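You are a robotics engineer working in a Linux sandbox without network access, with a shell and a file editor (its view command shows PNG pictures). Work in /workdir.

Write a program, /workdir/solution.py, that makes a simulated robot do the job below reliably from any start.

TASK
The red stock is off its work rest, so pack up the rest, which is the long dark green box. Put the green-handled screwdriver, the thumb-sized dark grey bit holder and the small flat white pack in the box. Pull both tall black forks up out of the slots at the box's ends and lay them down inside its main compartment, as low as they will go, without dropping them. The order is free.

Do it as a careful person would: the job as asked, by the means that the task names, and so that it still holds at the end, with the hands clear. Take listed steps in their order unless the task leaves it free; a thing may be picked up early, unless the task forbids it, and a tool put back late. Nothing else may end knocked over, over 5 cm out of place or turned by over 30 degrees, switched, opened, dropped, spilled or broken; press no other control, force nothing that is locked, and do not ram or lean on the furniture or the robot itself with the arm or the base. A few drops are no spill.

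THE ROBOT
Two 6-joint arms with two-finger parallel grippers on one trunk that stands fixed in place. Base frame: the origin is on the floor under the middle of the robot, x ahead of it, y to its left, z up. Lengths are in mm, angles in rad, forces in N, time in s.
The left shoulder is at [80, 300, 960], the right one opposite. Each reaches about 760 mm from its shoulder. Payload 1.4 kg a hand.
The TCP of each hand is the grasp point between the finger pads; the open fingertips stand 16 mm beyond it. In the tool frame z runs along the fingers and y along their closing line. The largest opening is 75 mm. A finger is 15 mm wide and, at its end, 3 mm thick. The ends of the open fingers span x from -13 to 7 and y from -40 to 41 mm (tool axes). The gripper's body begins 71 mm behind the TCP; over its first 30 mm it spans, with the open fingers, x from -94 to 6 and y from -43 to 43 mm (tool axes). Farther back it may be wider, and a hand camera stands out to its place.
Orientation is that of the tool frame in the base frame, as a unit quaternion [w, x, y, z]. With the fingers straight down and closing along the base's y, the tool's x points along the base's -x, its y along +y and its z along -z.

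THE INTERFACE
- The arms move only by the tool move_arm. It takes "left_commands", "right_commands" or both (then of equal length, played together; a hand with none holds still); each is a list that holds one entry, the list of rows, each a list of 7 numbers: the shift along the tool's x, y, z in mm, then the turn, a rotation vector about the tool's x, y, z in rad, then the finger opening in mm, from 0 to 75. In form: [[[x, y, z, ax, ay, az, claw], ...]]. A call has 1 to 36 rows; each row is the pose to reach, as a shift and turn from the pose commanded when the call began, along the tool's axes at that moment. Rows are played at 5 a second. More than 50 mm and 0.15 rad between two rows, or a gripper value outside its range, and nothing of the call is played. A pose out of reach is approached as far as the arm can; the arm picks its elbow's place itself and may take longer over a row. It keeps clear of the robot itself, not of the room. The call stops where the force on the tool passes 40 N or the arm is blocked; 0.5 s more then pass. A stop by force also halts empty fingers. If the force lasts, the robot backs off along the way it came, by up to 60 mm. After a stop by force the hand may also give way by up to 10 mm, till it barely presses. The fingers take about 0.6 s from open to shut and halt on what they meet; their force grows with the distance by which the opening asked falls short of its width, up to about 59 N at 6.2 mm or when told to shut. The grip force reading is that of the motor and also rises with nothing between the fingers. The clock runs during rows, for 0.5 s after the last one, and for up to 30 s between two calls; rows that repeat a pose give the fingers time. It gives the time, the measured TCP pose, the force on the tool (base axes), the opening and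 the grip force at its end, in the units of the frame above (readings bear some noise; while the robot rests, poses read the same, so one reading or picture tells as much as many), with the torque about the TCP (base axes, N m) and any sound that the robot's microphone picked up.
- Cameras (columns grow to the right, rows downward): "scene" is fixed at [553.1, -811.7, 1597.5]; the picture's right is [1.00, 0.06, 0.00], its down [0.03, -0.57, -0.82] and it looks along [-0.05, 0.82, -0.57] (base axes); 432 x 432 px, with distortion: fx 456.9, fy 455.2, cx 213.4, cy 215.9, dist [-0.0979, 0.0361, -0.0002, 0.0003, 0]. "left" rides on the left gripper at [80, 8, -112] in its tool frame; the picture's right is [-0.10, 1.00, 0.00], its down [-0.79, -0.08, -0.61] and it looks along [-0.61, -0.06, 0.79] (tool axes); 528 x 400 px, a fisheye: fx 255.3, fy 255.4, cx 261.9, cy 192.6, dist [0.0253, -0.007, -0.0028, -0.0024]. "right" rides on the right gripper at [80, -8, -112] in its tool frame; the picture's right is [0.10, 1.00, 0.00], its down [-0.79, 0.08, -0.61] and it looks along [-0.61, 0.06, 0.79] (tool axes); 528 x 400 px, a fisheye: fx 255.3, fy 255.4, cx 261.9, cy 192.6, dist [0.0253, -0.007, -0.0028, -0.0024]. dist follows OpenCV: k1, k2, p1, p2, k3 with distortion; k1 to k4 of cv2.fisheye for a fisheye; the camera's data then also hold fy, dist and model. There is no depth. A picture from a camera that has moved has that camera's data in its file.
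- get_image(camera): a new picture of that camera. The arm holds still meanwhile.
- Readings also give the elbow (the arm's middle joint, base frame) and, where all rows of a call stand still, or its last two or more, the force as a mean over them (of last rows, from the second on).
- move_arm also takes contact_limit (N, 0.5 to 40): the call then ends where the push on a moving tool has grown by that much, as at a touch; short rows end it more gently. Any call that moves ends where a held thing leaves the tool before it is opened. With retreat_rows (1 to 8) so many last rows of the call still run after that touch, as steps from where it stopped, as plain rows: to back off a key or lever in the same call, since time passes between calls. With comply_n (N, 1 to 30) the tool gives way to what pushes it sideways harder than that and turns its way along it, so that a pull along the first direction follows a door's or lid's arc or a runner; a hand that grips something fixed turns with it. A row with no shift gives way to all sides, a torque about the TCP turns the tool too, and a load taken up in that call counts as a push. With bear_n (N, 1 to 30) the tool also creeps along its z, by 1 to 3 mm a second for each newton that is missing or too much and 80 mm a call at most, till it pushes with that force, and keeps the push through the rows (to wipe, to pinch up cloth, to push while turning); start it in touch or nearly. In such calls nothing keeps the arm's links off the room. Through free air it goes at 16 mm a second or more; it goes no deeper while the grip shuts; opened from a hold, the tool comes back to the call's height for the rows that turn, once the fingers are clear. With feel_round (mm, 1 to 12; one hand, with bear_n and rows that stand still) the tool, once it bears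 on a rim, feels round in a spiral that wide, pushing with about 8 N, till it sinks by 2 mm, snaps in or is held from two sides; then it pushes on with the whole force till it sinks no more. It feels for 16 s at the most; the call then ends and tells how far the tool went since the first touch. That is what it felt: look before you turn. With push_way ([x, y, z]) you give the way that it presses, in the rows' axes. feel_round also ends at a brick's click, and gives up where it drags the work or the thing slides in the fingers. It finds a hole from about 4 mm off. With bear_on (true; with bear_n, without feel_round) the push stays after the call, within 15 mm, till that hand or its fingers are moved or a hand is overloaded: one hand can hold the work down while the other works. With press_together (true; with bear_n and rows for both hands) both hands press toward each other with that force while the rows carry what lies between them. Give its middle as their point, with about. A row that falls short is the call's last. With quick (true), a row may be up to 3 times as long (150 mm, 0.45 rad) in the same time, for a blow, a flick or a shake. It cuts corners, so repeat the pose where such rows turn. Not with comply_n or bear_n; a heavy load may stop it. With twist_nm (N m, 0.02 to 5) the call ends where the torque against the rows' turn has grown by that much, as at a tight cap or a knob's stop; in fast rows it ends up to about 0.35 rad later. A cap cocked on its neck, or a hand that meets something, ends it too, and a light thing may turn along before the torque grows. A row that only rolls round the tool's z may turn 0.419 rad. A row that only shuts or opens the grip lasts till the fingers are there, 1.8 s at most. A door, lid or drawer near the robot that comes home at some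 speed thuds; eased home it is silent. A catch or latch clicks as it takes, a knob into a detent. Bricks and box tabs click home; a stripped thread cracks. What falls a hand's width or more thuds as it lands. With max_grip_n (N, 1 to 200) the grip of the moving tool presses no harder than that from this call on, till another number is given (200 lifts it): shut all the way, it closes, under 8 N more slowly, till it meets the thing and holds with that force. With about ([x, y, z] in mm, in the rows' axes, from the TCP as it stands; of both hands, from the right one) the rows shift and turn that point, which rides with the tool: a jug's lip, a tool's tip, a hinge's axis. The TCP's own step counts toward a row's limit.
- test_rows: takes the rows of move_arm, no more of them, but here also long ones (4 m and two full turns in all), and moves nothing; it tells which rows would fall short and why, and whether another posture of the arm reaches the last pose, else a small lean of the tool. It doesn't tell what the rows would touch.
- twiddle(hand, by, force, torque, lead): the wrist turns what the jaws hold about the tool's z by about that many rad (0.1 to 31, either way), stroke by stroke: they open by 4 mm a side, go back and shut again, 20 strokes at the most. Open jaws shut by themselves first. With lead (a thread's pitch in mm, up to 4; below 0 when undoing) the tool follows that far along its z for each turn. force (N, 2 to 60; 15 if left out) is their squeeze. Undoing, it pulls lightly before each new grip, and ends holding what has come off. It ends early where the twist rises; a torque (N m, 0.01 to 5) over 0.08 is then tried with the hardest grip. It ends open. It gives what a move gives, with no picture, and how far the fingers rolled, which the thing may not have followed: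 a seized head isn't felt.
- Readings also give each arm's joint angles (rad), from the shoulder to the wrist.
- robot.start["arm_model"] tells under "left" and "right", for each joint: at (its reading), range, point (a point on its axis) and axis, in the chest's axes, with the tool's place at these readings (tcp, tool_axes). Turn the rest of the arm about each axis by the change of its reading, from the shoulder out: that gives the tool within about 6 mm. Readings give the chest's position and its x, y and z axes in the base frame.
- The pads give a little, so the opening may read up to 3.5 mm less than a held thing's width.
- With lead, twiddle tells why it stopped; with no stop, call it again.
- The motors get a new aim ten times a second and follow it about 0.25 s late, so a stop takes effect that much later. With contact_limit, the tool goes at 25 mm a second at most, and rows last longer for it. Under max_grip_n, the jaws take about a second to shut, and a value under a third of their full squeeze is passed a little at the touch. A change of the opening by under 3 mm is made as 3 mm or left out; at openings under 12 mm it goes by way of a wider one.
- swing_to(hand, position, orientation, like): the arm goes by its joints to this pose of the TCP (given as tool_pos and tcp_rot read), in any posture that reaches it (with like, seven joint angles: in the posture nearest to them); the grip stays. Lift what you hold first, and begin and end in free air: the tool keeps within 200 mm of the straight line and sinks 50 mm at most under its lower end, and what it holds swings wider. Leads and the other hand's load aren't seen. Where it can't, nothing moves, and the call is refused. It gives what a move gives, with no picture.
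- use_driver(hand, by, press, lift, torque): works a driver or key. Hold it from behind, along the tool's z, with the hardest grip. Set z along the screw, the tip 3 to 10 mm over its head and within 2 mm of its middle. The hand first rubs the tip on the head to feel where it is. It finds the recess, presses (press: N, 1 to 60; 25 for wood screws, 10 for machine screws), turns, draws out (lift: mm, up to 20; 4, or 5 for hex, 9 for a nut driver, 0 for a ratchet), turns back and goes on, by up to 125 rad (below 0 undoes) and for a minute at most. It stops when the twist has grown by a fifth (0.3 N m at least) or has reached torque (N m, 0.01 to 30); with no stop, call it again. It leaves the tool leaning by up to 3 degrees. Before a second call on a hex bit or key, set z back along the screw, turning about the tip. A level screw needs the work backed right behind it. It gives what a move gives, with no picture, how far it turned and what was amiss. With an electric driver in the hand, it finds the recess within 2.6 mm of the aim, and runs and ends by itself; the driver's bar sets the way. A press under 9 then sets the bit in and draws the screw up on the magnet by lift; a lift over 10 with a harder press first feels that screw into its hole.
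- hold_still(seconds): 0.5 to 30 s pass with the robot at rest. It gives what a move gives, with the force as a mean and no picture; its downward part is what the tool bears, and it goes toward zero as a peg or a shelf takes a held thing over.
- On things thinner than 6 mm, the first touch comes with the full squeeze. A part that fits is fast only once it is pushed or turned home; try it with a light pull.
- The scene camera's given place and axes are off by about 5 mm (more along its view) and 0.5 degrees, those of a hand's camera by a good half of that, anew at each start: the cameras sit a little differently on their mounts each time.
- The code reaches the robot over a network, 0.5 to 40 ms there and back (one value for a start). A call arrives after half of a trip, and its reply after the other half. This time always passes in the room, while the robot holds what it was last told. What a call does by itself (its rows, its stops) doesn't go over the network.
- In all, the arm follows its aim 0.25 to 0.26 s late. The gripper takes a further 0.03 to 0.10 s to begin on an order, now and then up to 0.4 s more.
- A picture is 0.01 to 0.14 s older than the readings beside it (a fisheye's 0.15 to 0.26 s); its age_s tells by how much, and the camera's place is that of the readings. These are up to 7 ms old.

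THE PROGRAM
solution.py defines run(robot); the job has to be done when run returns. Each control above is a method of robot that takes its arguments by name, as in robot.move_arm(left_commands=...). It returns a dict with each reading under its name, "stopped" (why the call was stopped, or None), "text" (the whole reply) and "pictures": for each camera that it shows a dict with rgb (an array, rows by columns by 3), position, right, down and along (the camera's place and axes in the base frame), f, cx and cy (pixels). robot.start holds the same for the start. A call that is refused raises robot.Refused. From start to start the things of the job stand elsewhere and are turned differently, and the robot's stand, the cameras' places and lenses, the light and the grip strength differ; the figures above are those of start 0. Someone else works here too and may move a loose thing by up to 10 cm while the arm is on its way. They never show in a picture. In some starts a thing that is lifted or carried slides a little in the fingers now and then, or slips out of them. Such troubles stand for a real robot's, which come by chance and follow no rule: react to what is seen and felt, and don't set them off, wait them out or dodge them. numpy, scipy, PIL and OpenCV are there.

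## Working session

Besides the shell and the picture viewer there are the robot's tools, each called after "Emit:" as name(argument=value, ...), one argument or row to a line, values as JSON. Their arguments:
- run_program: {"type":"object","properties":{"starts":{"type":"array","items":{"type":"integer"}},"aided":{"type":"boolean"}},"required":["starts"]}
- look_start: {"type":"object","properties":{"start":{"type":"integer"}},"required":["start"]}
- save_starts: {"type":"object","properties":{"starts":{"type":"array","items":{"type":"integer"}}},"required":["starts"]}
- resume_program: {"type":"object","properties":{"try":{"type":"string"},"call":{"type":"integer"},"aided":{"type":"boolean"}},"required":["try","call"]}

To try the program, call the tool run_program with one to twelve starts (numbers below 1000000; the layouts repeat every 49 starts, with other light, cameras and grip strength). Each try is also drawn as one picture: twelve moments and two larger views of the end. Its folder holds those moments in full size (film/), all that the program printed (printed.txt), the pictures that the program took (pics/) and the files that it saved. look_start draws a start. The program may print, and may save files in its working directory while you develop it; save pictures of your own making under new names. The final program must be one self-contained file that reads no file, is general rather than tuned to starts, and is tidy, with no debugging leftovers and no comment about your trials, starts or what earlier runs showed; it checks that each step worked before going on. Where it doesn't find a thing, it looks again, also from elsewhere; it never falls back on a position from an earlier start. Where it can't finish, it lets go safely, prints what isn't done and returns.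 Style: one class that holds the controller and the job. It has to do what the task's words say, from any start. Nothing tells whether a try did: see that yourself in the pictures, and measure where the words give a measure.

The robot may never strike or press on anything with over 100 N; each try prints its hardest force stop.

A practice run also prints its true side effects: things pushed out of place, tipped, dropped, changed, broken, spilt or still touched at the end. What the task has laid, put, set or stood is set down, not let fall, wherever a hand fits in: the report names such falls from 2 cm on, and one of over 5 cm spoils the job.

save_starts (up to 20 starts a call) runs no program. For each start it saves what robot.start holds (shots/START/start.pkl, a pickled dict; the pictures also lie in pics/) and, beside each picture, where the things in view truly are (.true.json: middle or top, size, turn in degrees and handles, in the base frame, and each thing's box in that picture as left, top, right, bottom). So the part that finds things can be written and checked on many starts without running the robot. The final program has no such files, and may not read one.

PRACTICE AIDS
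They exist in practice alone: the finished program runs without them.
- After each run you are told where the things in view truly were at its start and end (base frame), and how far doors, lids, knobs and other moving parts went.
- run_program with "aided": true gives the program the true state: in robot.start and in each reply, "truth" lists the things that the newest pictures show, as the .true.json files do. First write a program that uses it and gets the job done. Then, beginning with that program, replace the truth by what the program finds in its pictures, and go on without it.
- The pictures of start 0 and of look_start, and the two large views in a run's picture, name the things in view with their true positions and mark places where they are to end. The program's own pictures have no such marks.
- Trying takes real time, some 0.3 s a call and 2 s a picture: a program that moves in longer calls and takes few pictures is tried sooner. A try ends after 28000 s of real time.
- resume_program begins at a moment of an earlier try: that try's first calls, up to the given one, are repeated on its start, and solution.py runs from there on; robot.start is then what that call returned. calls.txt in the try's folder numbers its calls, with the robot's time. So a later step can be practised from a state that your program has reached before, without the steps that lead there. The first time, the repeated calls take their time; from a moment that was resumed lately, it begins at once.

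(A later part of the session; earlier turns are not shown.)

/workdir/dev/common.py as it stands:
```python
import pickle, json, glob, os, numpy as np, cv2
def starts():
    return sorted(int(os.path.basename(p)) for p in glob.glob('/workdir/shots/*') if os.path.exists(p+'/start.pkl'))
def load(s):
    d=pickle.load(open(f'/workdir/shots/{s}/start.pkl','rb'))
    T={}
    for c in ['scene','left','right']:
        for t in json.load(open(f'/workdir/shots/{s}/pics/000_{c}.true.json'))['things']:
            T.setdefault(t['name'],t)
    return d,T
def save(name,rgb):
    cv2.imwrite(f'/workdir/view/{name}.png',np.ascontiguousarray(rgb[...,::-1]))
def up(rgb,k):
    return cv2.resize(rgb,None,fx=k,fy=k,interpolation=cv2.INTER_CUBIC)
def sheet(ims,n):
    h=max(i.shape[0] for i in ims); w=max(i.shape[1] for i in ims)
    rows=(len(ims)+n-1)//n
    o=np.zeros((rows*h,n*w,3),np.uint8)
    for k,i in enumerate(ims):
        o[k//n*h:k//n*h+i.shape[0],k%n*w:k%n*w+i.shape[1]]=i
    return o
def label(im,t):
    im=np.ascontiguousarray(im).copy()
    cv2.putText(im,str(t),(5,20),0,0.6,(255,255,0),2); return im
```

View /workdir/view/s0.png

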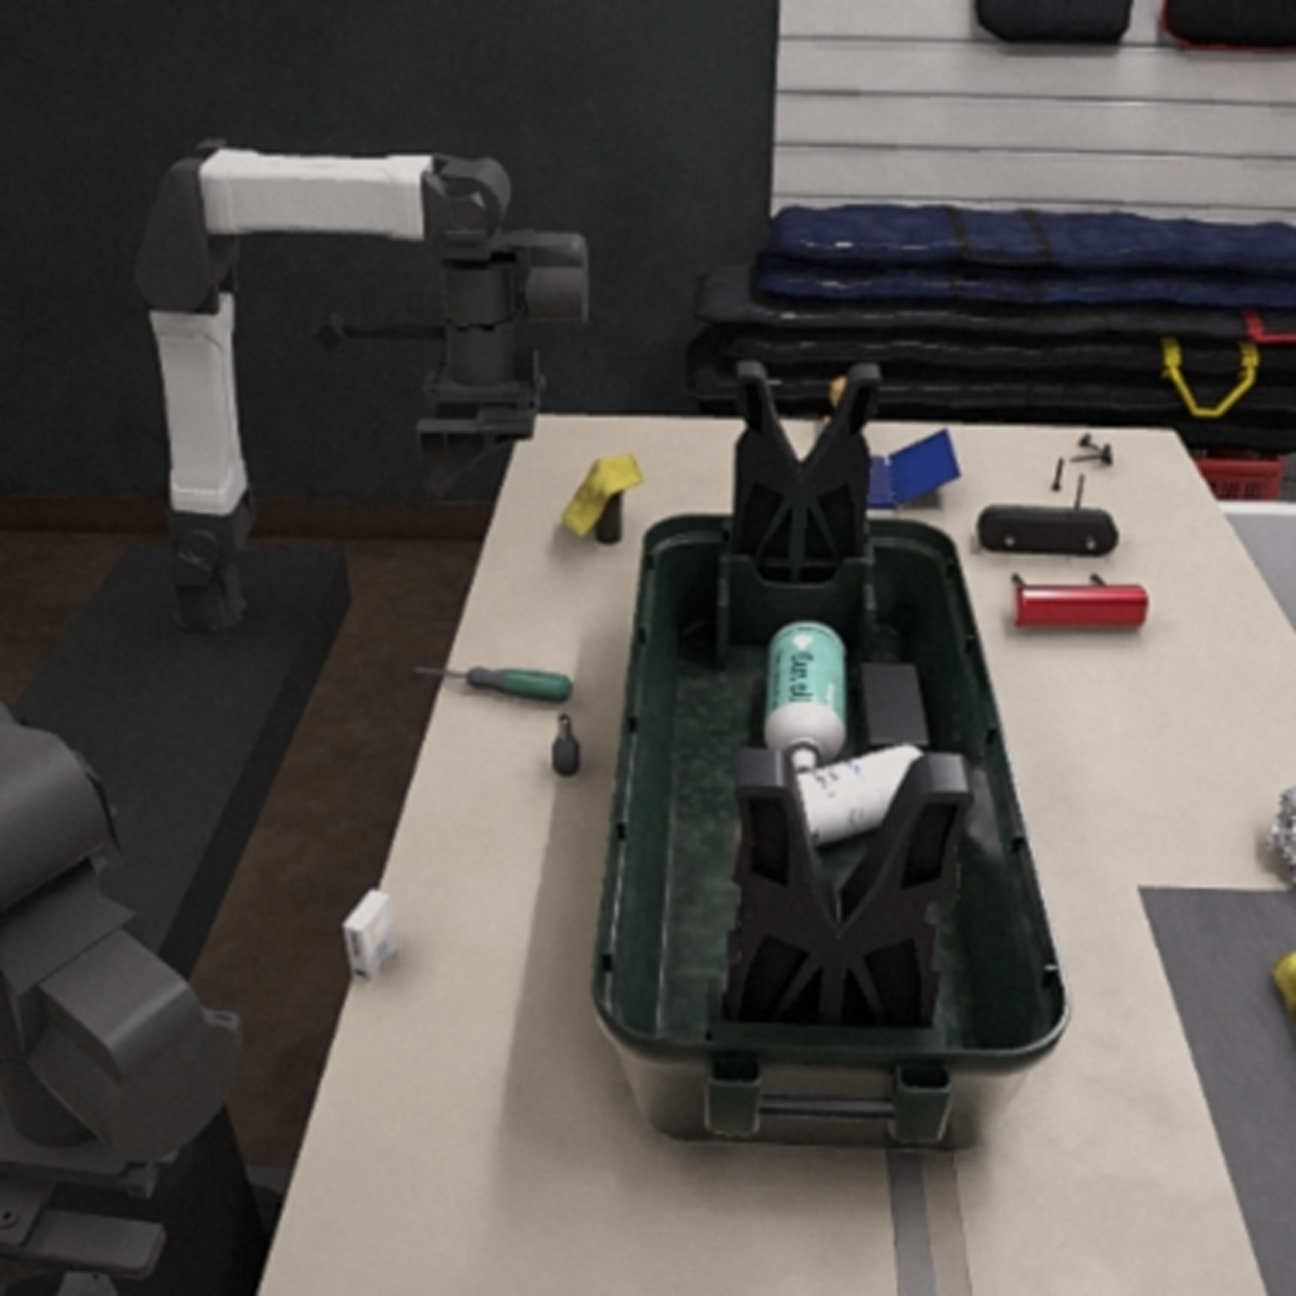

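View /workdir/view/sheet0.png

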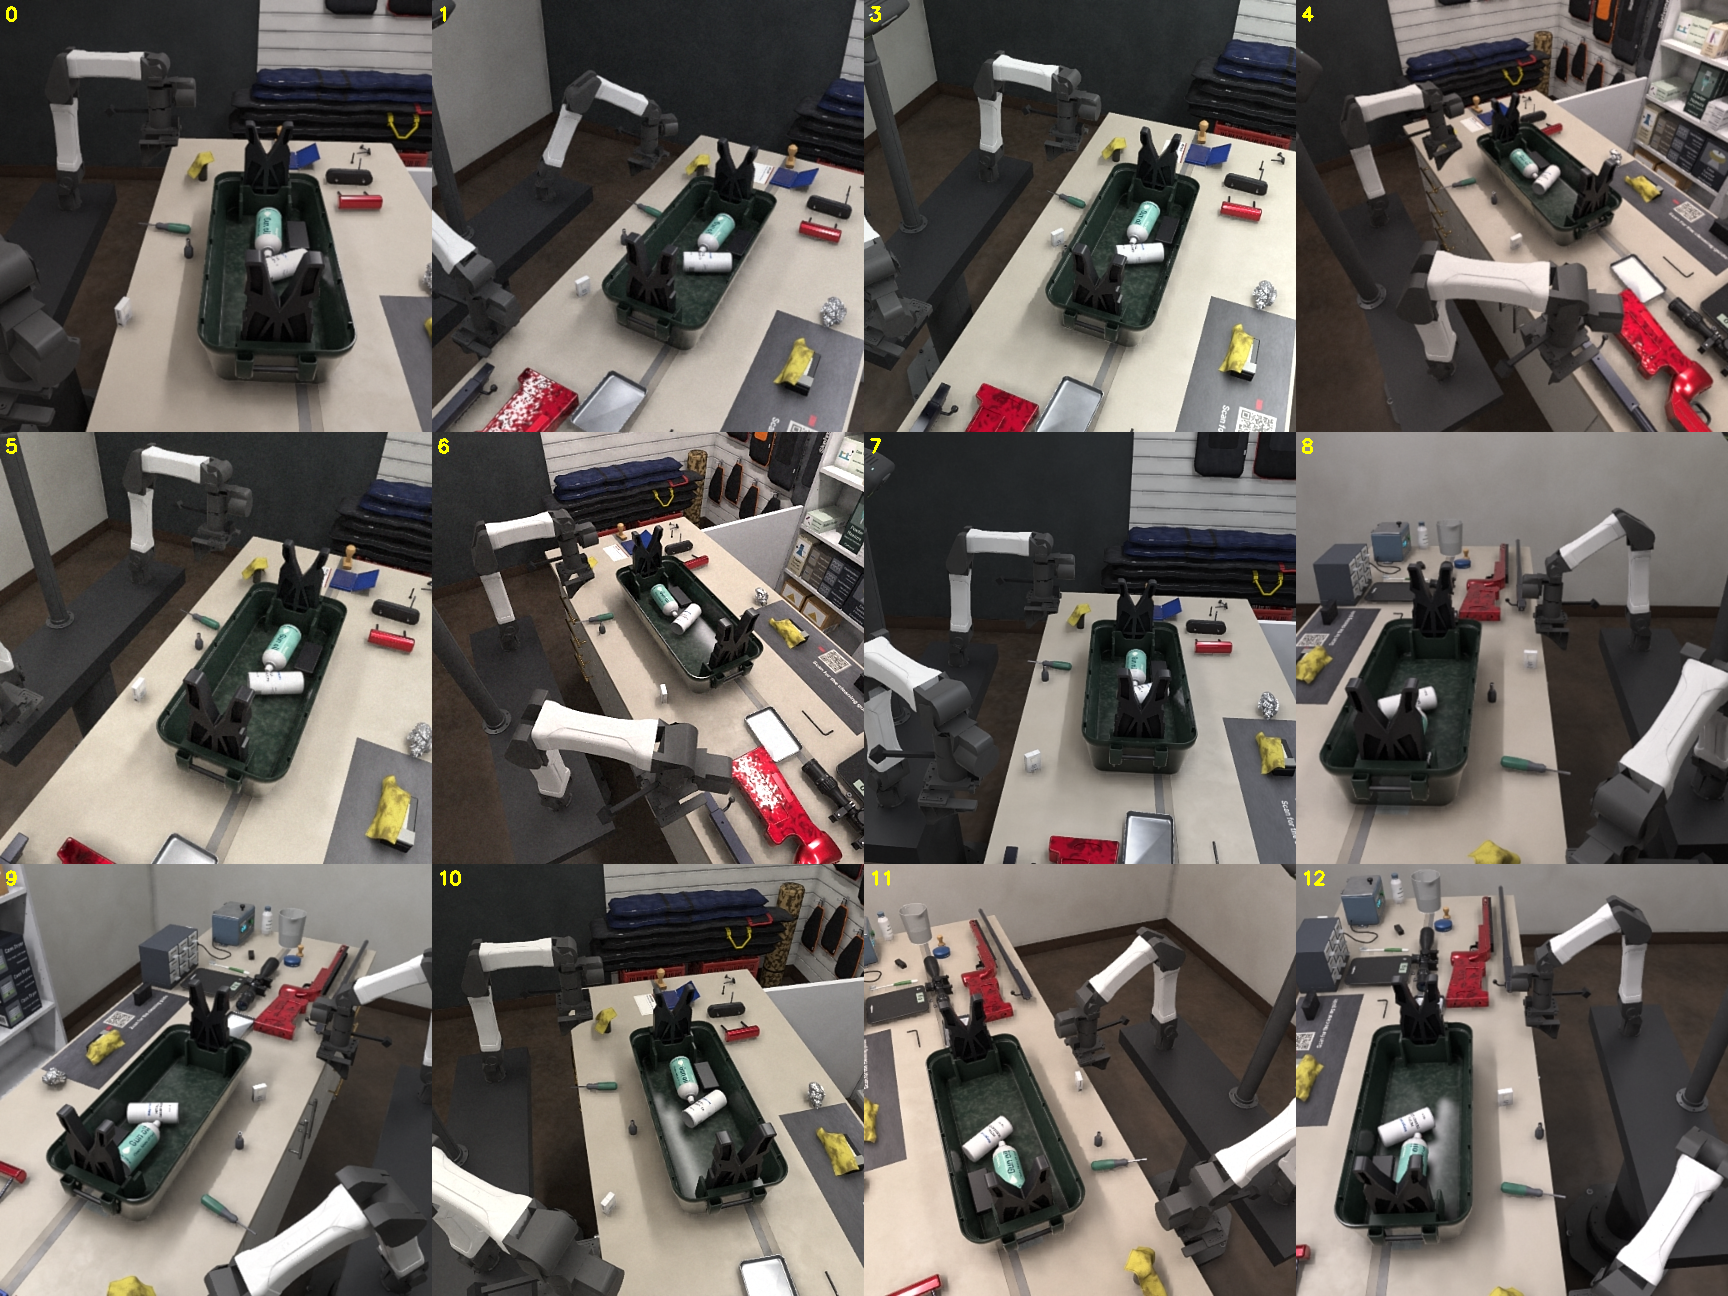

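View /workdir/view/sheet12.png

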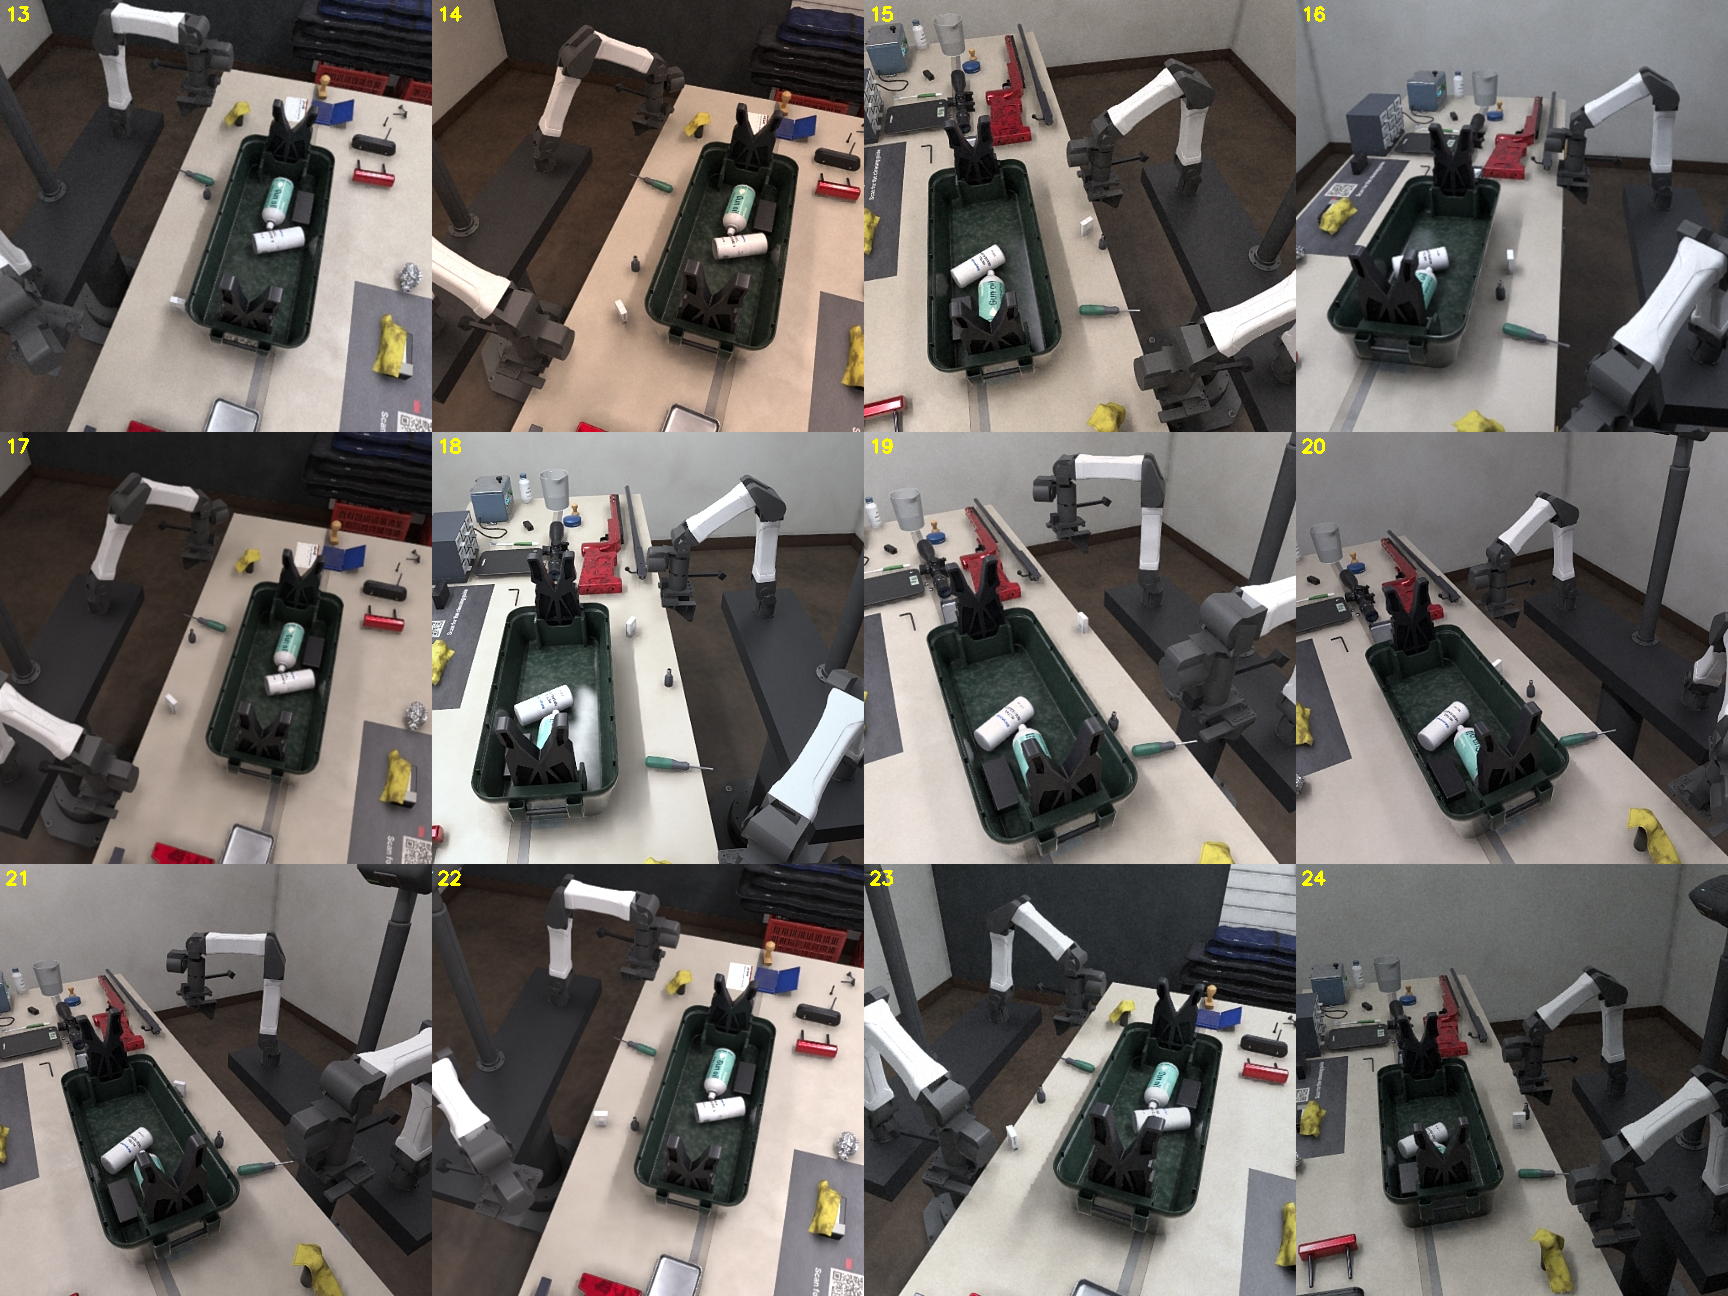

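Emit:
look_start(
  start=13,
)

```text
time: 0.0
left_tool_pos: [305.5, 302.4, 1032.3]
left_tcp_rot: [0.0, -0.001, 1.0, 0.003]
left_wrist_force: [-0.7, -0.2, 0.2]
left_moment: [0.01, -0.02, 0.01]
left_grip_width: 75.0
left_grip_force: 0.1
left_joint angles: [-0.005, 0.084, 0.0, 1.527, 1.529, 1.576, -0.003]
left_elbow: [102.0, 299.9, 1223.1]
right_tool_pos: [238.1, -461.8, 1034.1]
right_tcp_rot: [0.004, 0.001, 1.0, -0.001]
right_wrist_force: [-0.3, -0.1, 0.3]
right_moment: [-0.01, 0.0, 0.02]
right_grip_width: 75.0
right_grip_force: 0.0
right_joint angles: [-0.632, 0.024, 0.0, 1.585, 1.527, 1.567, -0.628]
right_elbow: [81.0, -316.1, 1223.9]
chest position: [-0.1, 0.1, 960.0]
chest axes: [[1.0, 0.0, 0.0], [0.0, 1.0, 0.0], [0.0, 0.0, 1.0]]
pictures: runs/003_start13/pics/000_scene.png, runs/003_start13/pics/000_right.png, runs/003_start13/pics/000_left.png
```

```bash
cd /workdir/dev; python3 -c "
from common import *
seen=set()
for s in starts():
    d,T=load(s)
    b=np.array(T['green range box']['centre']); b[2]=0
    for n,t in T.items():
        if n in ('white degreaser can','flat black jag case','degreaser cap','oil spray button','gun oil spray can','bore solvent bottle','yellow rag','steel parts tray','red rifle stock','barrelled rifle action'):
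            key=(n,tuple(np.array(t['centre'])-b),t.get('yaw'),t.get('tilt'))
            if key not in seen:
                seen.add(key); print(s,n,np.array(t['centre'])-b,t.get('size'),t.get('yaw'),t.get('tilt'),t.get('foot_top_z'))
for s in starts():
    d,T=load(s)
    b=np.array(T['green range box']['centre']); b[2]=0
    print(s,b,np.array(T['grey bit holder']['centre'])-b,np.array(T['white patch pack']['centre'])-b, d['left_tcp_rot'], d['left_joint angles'])
" | cut -c1-170
```

```text
0 yellow rag [-190.  455.  946.] None None None None
0 bore solvent bottle [-180.  440.  940.] [28.0, 28.0, 81.0] -90.0 0 [900.0, 981.0]
0 gun oil spray can [  4. 116. 942.] [61.0, 61.0, 138.0] -3.0 90 [907.0, 977.0]
0 steel parts tray [  20. -480.  909.] [150.0, 100.0, 18.0] -94.0 0 [900.0, 918.0]
1 red rifle stock [-121. -852.  923.] [709.0, 161.0, 47.0] -90.0 1 [896.0, 951.0]
1 barrelled rifle action [-228. -957.  919.] [850.0, 73.0, 50.0] -90.0 1 [886.0, 952.0]
3 oil spray button [  0.  36. 942.] None None None None
3 white degreaser can [ 18.  -3. 938.] [52.0, 52.0, 104.0] -64.0 90 [902.0, 973.0]
3 flat black jag case [ 76. 131. 923.] [110.0, 50.0, 22.0] -90.0 0 [912.0, 934.0]
4 degreaser cap [ 65.  20. 938.] [52.0, 52.0, 47.0] -64.0 90 [902.0, 974.0]
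0 [630. -40.   0.] [-184.   72.  926.] [-292. -140.  925.] [0.001, 0.0, 1.0, 0.003] [-0.003, 0.086, 0.0, 1.525, 1.529, 1.578, -0.005]
1 [680. 160.   0.] [-228.    5.  926.] [-218. -222.  925.] [0.0, -0.002, 1.0, 0.006] [-0.845, 0.443, 0.0, 1.655, 1.035, 1.58, -0.84]
3 [630.  60.   0.] [-163.  -57.  926.] [-207.  -10.  925.] [0.002, 0.001, 1.0, -0.004] [-0.003, 0.084, 0.0, 1.525, 1.531, 1.564, -0.005]
4 [630. 110.   0.] [-183.   24.  926.] [-221. -191.  925.] [-0.005, -0.001, 1.0, 0.002] [-0.007, 0.086, 0.0, 1.527, 1.539, 1.576, -0.005]
5 [630. -40.   0.] [-207.   71.  926.] [-257. -144.  925.] [0.002, 0.005, 1.0, -0.002] [0.003, 0.084, 0.0, 1.525, 1.529, 1.567, -0.005]
6 [630.  60.   0.] [-254.  109.  926.] [-194. -233.  925.] [-0.002, 0.004, 1.0, -0.003] [0.002, 0.086, 0.0, 1.527, 1.532, 1.566, -0.005]
7 [630.  60.   0.] [-263.  102.  926.] [-245. -275.  925.] [0.003, 0.0, 1.0, 0.004] [-0.005, 0.082, 0.0, 1.525, 1.531, 1.578, -0.005]
8 [680. 110.   0.] [-164.  -64.  926.] [-264. -222.  925.] [0.001, -0.001, 1.0, 0.006] [-0.768, 0.469, 0.0, 1.616, 1.047, 1.578, -0.766]
9 [680. 160.   0.] [-201.  -18.  926.] [-181. -198.  925.] [0.002, -0.002, 1.0, -0.002] [-0.841, 0.445, 0.0, 1.658, 1.037, 1.566, -0.838]
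10 [630. -40.   0.] [-175.   -9.  926.] [-272. -215.  925.] [0.001, 0.004, 1.0, 0.003] [0.005, 0.086, 0.0, 1.525, 1.529, 1.578, -0.003]
11 [680. -90.   0.] [-236.   98.  926.] [-264. -105.  925.] [0.003, 0.002, 1.0, -0.001] [0.0, 0.136, 0.0, 2.065, 0.934, 1.569, -0.003]
12 [680. 110.   0.] [-288.   19.  926.] [-211.  -91.  925.] [0.0, -0.002, 1.0, 0.006] [-0.803, 0.464, 0.0, 1.625, 1.044, 1.58, -0.801]
13 [630. -40.   0.] [-195.  114.  926.] [-165. -229.  925.] [0.0, -0.001, 1.0, 0.003] [-0.005, 0.084, 0.0, 1.527, 1.529, 1.576, -0.003]
14 [680. 110.   0.] [-201. -119.  926.] [-187. -253.  925.] [0.002, -0.002, 1.0, 0.007] [-0.754, 0.469, 0.0, 1.604, 1.054, 1.58, -0.75]
15 [680. -90.   0.] [-293.  -16.  926.] [-263.  -74.  925.] [0.0, 0.004, 1.0, 0.003] [0.002, 0.136, 0.0, 2.065, 0.941, 1.576, -0.005]
16 [680. 160.   0.] [-171.   59.  926.] [-182.  -41.  925.] [-0.001, -0.001, 1.0, 0.007] [-0.876, 0.436, 0.0, 1.665, 1.03, 1.581, -0.874]
17 [680. 110.   0.] [-275.  101.  926.] [-258. -139.  925.] [0.005, -0.001, 1.0, 0.003] [-0.81, 0.463, 0.0, 1.623, 1.045, 1.567, -0.808]
18 [680. 110.   0.] [-270.  -76.  926.] [-192. -288.  925.] [0.003, -0.003, 1.0, -0.001] [-0.756, 0.471, 0.0, 1.609, 1.058, 1.566, -0.752]
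19 [630.  60.   0.] [-188.   80.  926.] [-279. -269.  925.] [0.003, 0.004, 1.0, 0.003] [0.005, 0.084, 0.0, 1.529, 1.524, 1.578, -0.003]
20 [680. 110.   0.] [-224.  -23.  926.] [-183. -136.  925.] [0.006, 0.0, 1.0, 0.002] [-0.787, 0.468, 0.0, 1.621, 1.04, 1.566, -0.787]
21 [630. -40.   0.] [-194.   55.  926.] [-186. -183.  925.] [0.025, 0.0, 1.0, 0.003] [-0.005, 0.087, 0.0, 1.522, 1.48, 1.576, -0.005]
22 [630. -40.   0.] [-178.  -92.  926.] [-268. -101.  925.] [0.003, -0.001, 1.0, 0.004] [-0.005, 0.084, 0.0, 1.525, 1.527, 1.578, -0.005]
23 [680. -90.   0.] [-279.    3.  926.] [-276. -160.  925.] [0.002, 0.003, 1.0, -0.004] [0.002, 0.138, 0.0, 2.063, 0.937, 1.564, -0.005]
24 [680. -90.   0.] [-276.  -81.  926.] [-245.  -42.  925.] [0.002, 0.001, 1.0, 0.004] [-0.005, 0.136, 0.0, 2.063, 0.937, 1.58, -0.005]
25 [680. 110.   0.] [-228.  -40.  926.] [-190. -252.  925.] [-0.001, -0.002, 1.0, 0.005] [-0.766, 0.466, 0.0, 1.602, 1.066, 1.58, -0.763]
26 [680. 110.   0.] [-276.  -68.  926.] [-226. -107.  925.] [0.002, -0.002, 1.0, 0.006] [-0.787, 0.466, 0.0, 1.62, 1.045, 1.578, -0.784]
27 [680. 110.   0.] [-264.  -81.  926.] [-159. -193.  925.] [0.0, -0.003, 1.0, 0.005] [-0.77, 0.469, 0.0, 1.616, 1.049, 1.58, -0.764]
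28 [630. -40.   0.] [-239.  -98.  926.] [-181. -222.  925.] [0.005, 0.001, 1.0, 0.002] [-0.003, 0.084, 0.0, 1.524, 1.524, 1.574, -0.005]
29 [680. -90.   0.] [-259.  -46.  926.] [-272. -120.  925.] [0.001, 0.001, 1.0, -0.005] [-0.005, 0.138, 0.0, 2.065, 0.939, 1.56, -0.007]
30 [680. 110.   0.] [-252.  -23.  926.] [-184. -220.  925.] [0.001, -0.001, 1.0, 0.005] [-0.775, 0.469, 0.0, 1.616, 1.047, 1.578, -0.771]
31 [680. 110.   0.] [-253.   52.  926.] [-200. -229.  925.] [0.006, -0.001, 1.0, 0.002] [-0.785, 0.468, 0.0, 1.618, 1.044, 1.566, -0.782]
32 [680. 160.   0.] [-296.   86.  926.] [-219.  -70.  925.] [0.002, 0.004, 1.0, 0.004] [-0.269, 0.127, 0.0, 2.079, 0.93, 1.578, -0.278]
33 [680. 110.   0.] [-263.   20.  926.] [-198.  -92.  925.] [0.007, -0.001, 1.0, 0.003] [-0.803, 0.463, 0.0, 1.621, 1.044, 1.566, -0.801]
34 [630. 110.   0.] [-178.  -68.  926.] [-225. -217.  925.] [0.001, 0.004, 1.0, 0.003] [0.002, 0.084, 0.0, 1.531, 1.524, 1.576, -0.003]
35 [680. 110.   0.] [-161.  -20.  926.] [-242.  -54.  925.] [0.003, -0.001, 1.0, 0.0] [-0.801, 0.466, 0.0, 1.625, 1.047, 1.567, -0.798]
36 [630. -40.   0.] [-217.  -54.  926.] [-277. -218.  925.] [0.001, 0.005, 1.0, -0.002] [0.005, 0.084, 0.0, 1.525, 1.531, 1.567, -0.005]
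37 [680.  10.   0.] [-203.  111.  926.] [-236.  -43.  925.] [0.002, 0.002, 1.0, 0.002] [0.0, 0.138, 0.0, 2.063, 0.935, 1.574, -0.003]
38 [630. -40.   0.] [-270. -135.  926.] [-166. -154.  925.] [0.002, 0.002, 1.0, -0.003] [0.0, 0.084, 0.0, 1.525, 1.529, 1.564, -0.005]
39 [680. -90.   0.] [-291.  -78.  926.] [-202.  -59.  925.] [0.008, 0.004, 1.0, 0.004] [0.003, 0.134, 0.0, 2.059, 0.93, 1.58, -0.003]
```

```bash
cd /workdir; ls -R runs; cd dev; python3 -c "
from common import *
im=cv2.imread('/workdir/runs/003_start13/pics/000_scene.png')[...,::-1]
save('a',up(im,3))
d,T=load(14)
im=d['pictures']['scene']['rgb']
g=(255*(im/255.)**0.55).astype(np.uint8)
a=up(g[90:370,190:400],5)
d,T=load(18)
im=d['pictures']['scene']['rgb']
g=(255*(im/255.)**0.55).astype(np.uint8)
b=up(g[110:400,20:210],5)
save('b',sheet([a,b],2))
"
```

```text
runs:
003_start13

runs/003_start13:
pics

runs/003_start13/pics:
000_left.json
000_left.png
000_right.json
000_right.png
000_scene.json
000_scene.png
```

View /workdir/view/a.png

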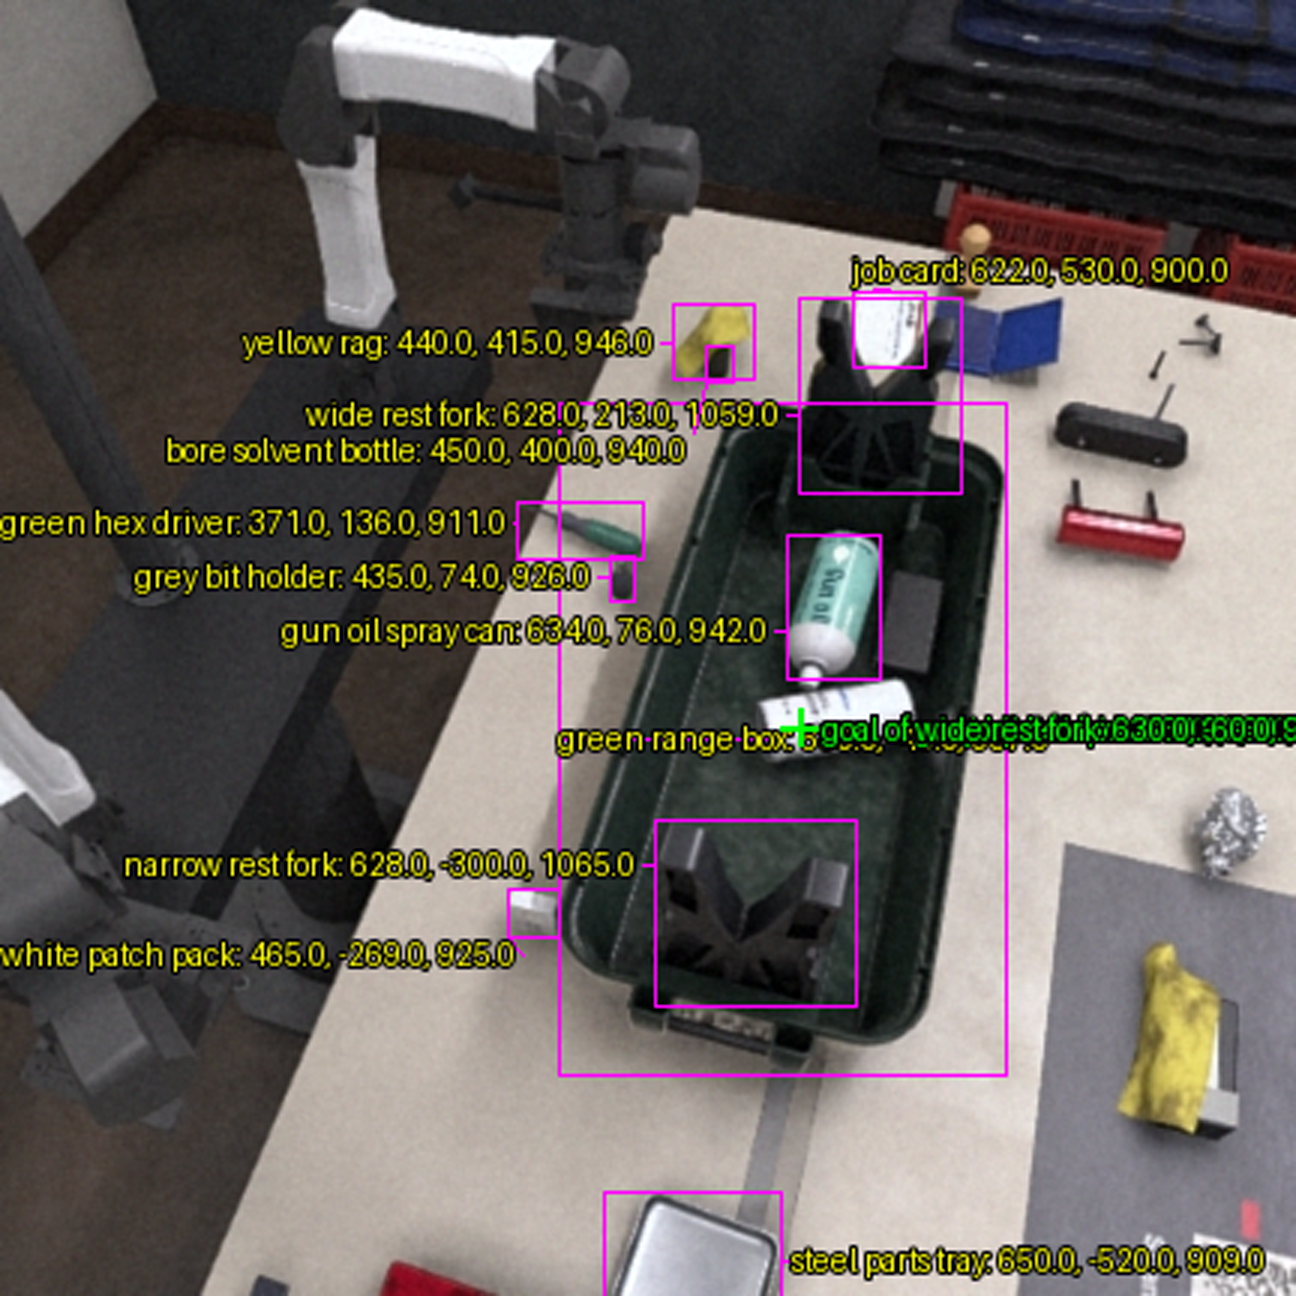

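View /workdir/view/b.png

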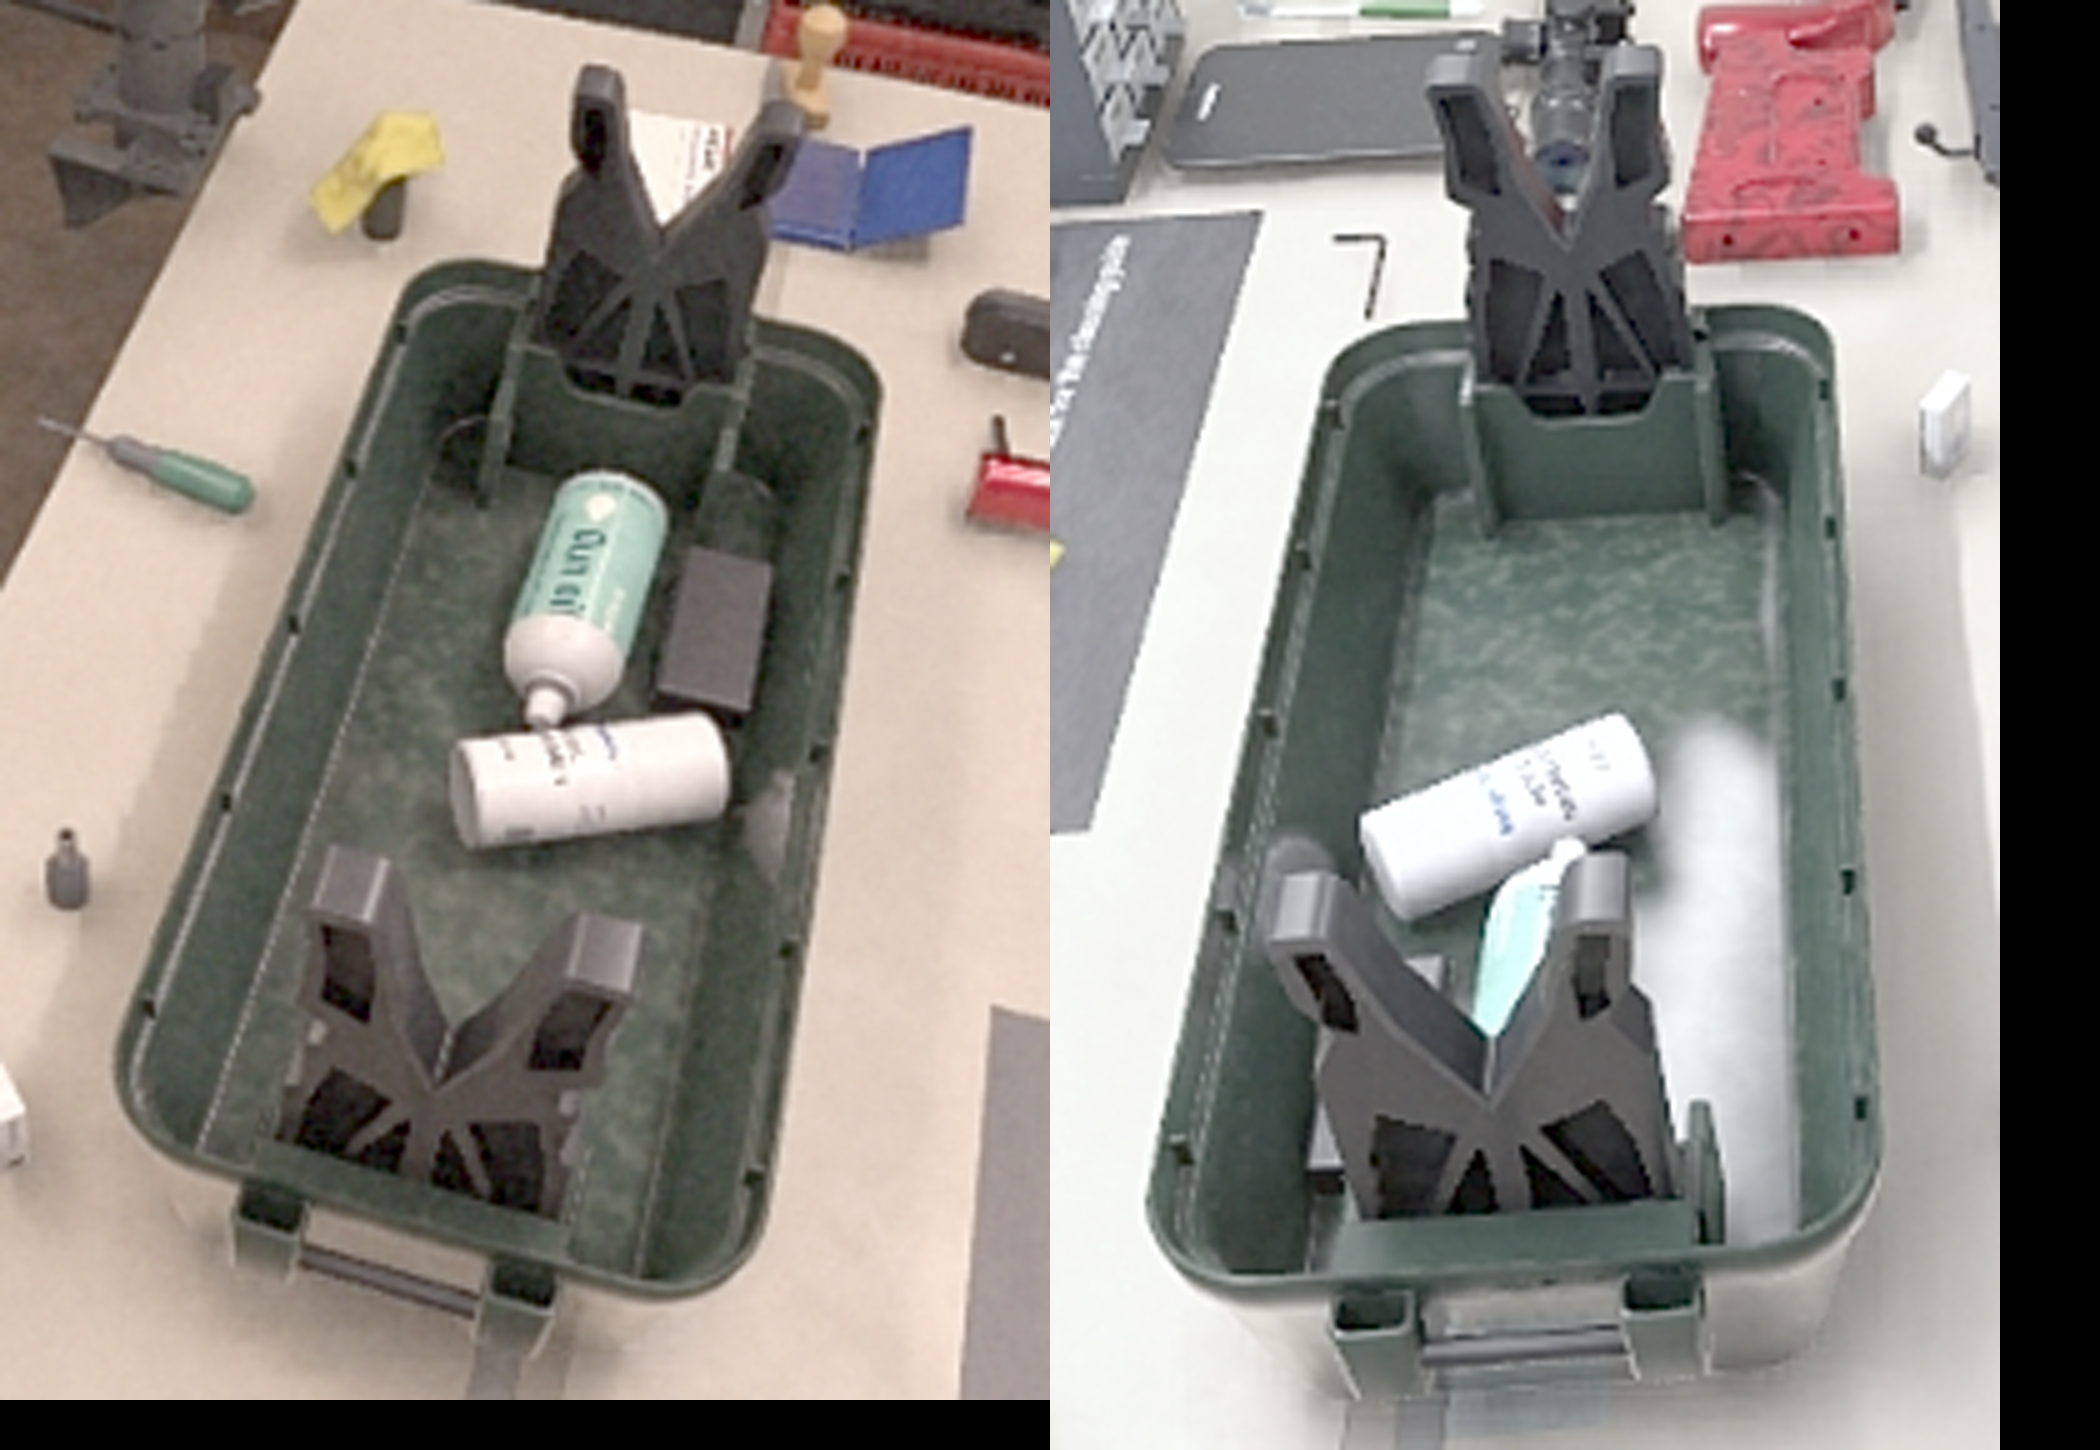

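Emit:
save_starts(
  starts=[40,41,42,43,44,45,46,47,48,49,50,51,52,62,63,67,100],
)

```text
shots/40: start.pkl, pics/000_scene.true.json, pics/000_right.true.json, pics/000_left.true.json
shots/41: start.pkl, pics/000_scene.true.json, pics/000_right.true.json, pics/000_left.true.json
shots/42: start.pkl, pics/000_scene.true.json, pics/000_right.true.json, pics/000_left.true.json
shots/43: start.pkl, pics/000_scene.true.json, pics/000_right.true.json, pics/000_left.true.json
shots/44: start.pkl, pics/000_scene.true.json, pics/000_right.true.json, pics/000_left.true.json
shots/45: start.pkl, pics/000_scene.true.json, pics/000_right.true.json, pics/000_left.true.json
shots/46: start.pkl, pics/000_scene.true.json, pics/000_right.true.json, pics/000_left.true.json
shots/47: start.pkl, pics/000_scene.true.json, pics/000_right.true.json, pics/000_left.true.json
shots/48: start.pkl, pics/000_scene.true.json, pics/000_right.true.json, pics/000_left.true.json
shots/49: start.pkl, pics/000_scene.true.json, pics/000_right.true.json, pics/000_left.true.json
shots/50: start.pkl, pics/000_scene.true.json, pics/000_right.true.json, pics/000_left.true.json
start 51: the simulator could not run this start; take another
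shots/52: start.pkl, pics/000_scene.true.json, pics/000_right.true.json, pics/000_left.true.json
shots/62: start.pkl, pics/000_scene.true.json, pics/000_right.true.json, pics/000_left.true.json
shots/63: start.pkl, pics/000_scene.true.json, pics/000_right.true.json, pics/000_left.true.json
shots/67: start.pkl, pics/000_scene.true.json, pics/000_right.true.json, pics/000_left.true.json
start 100: the simulator could not run this start; take another
```

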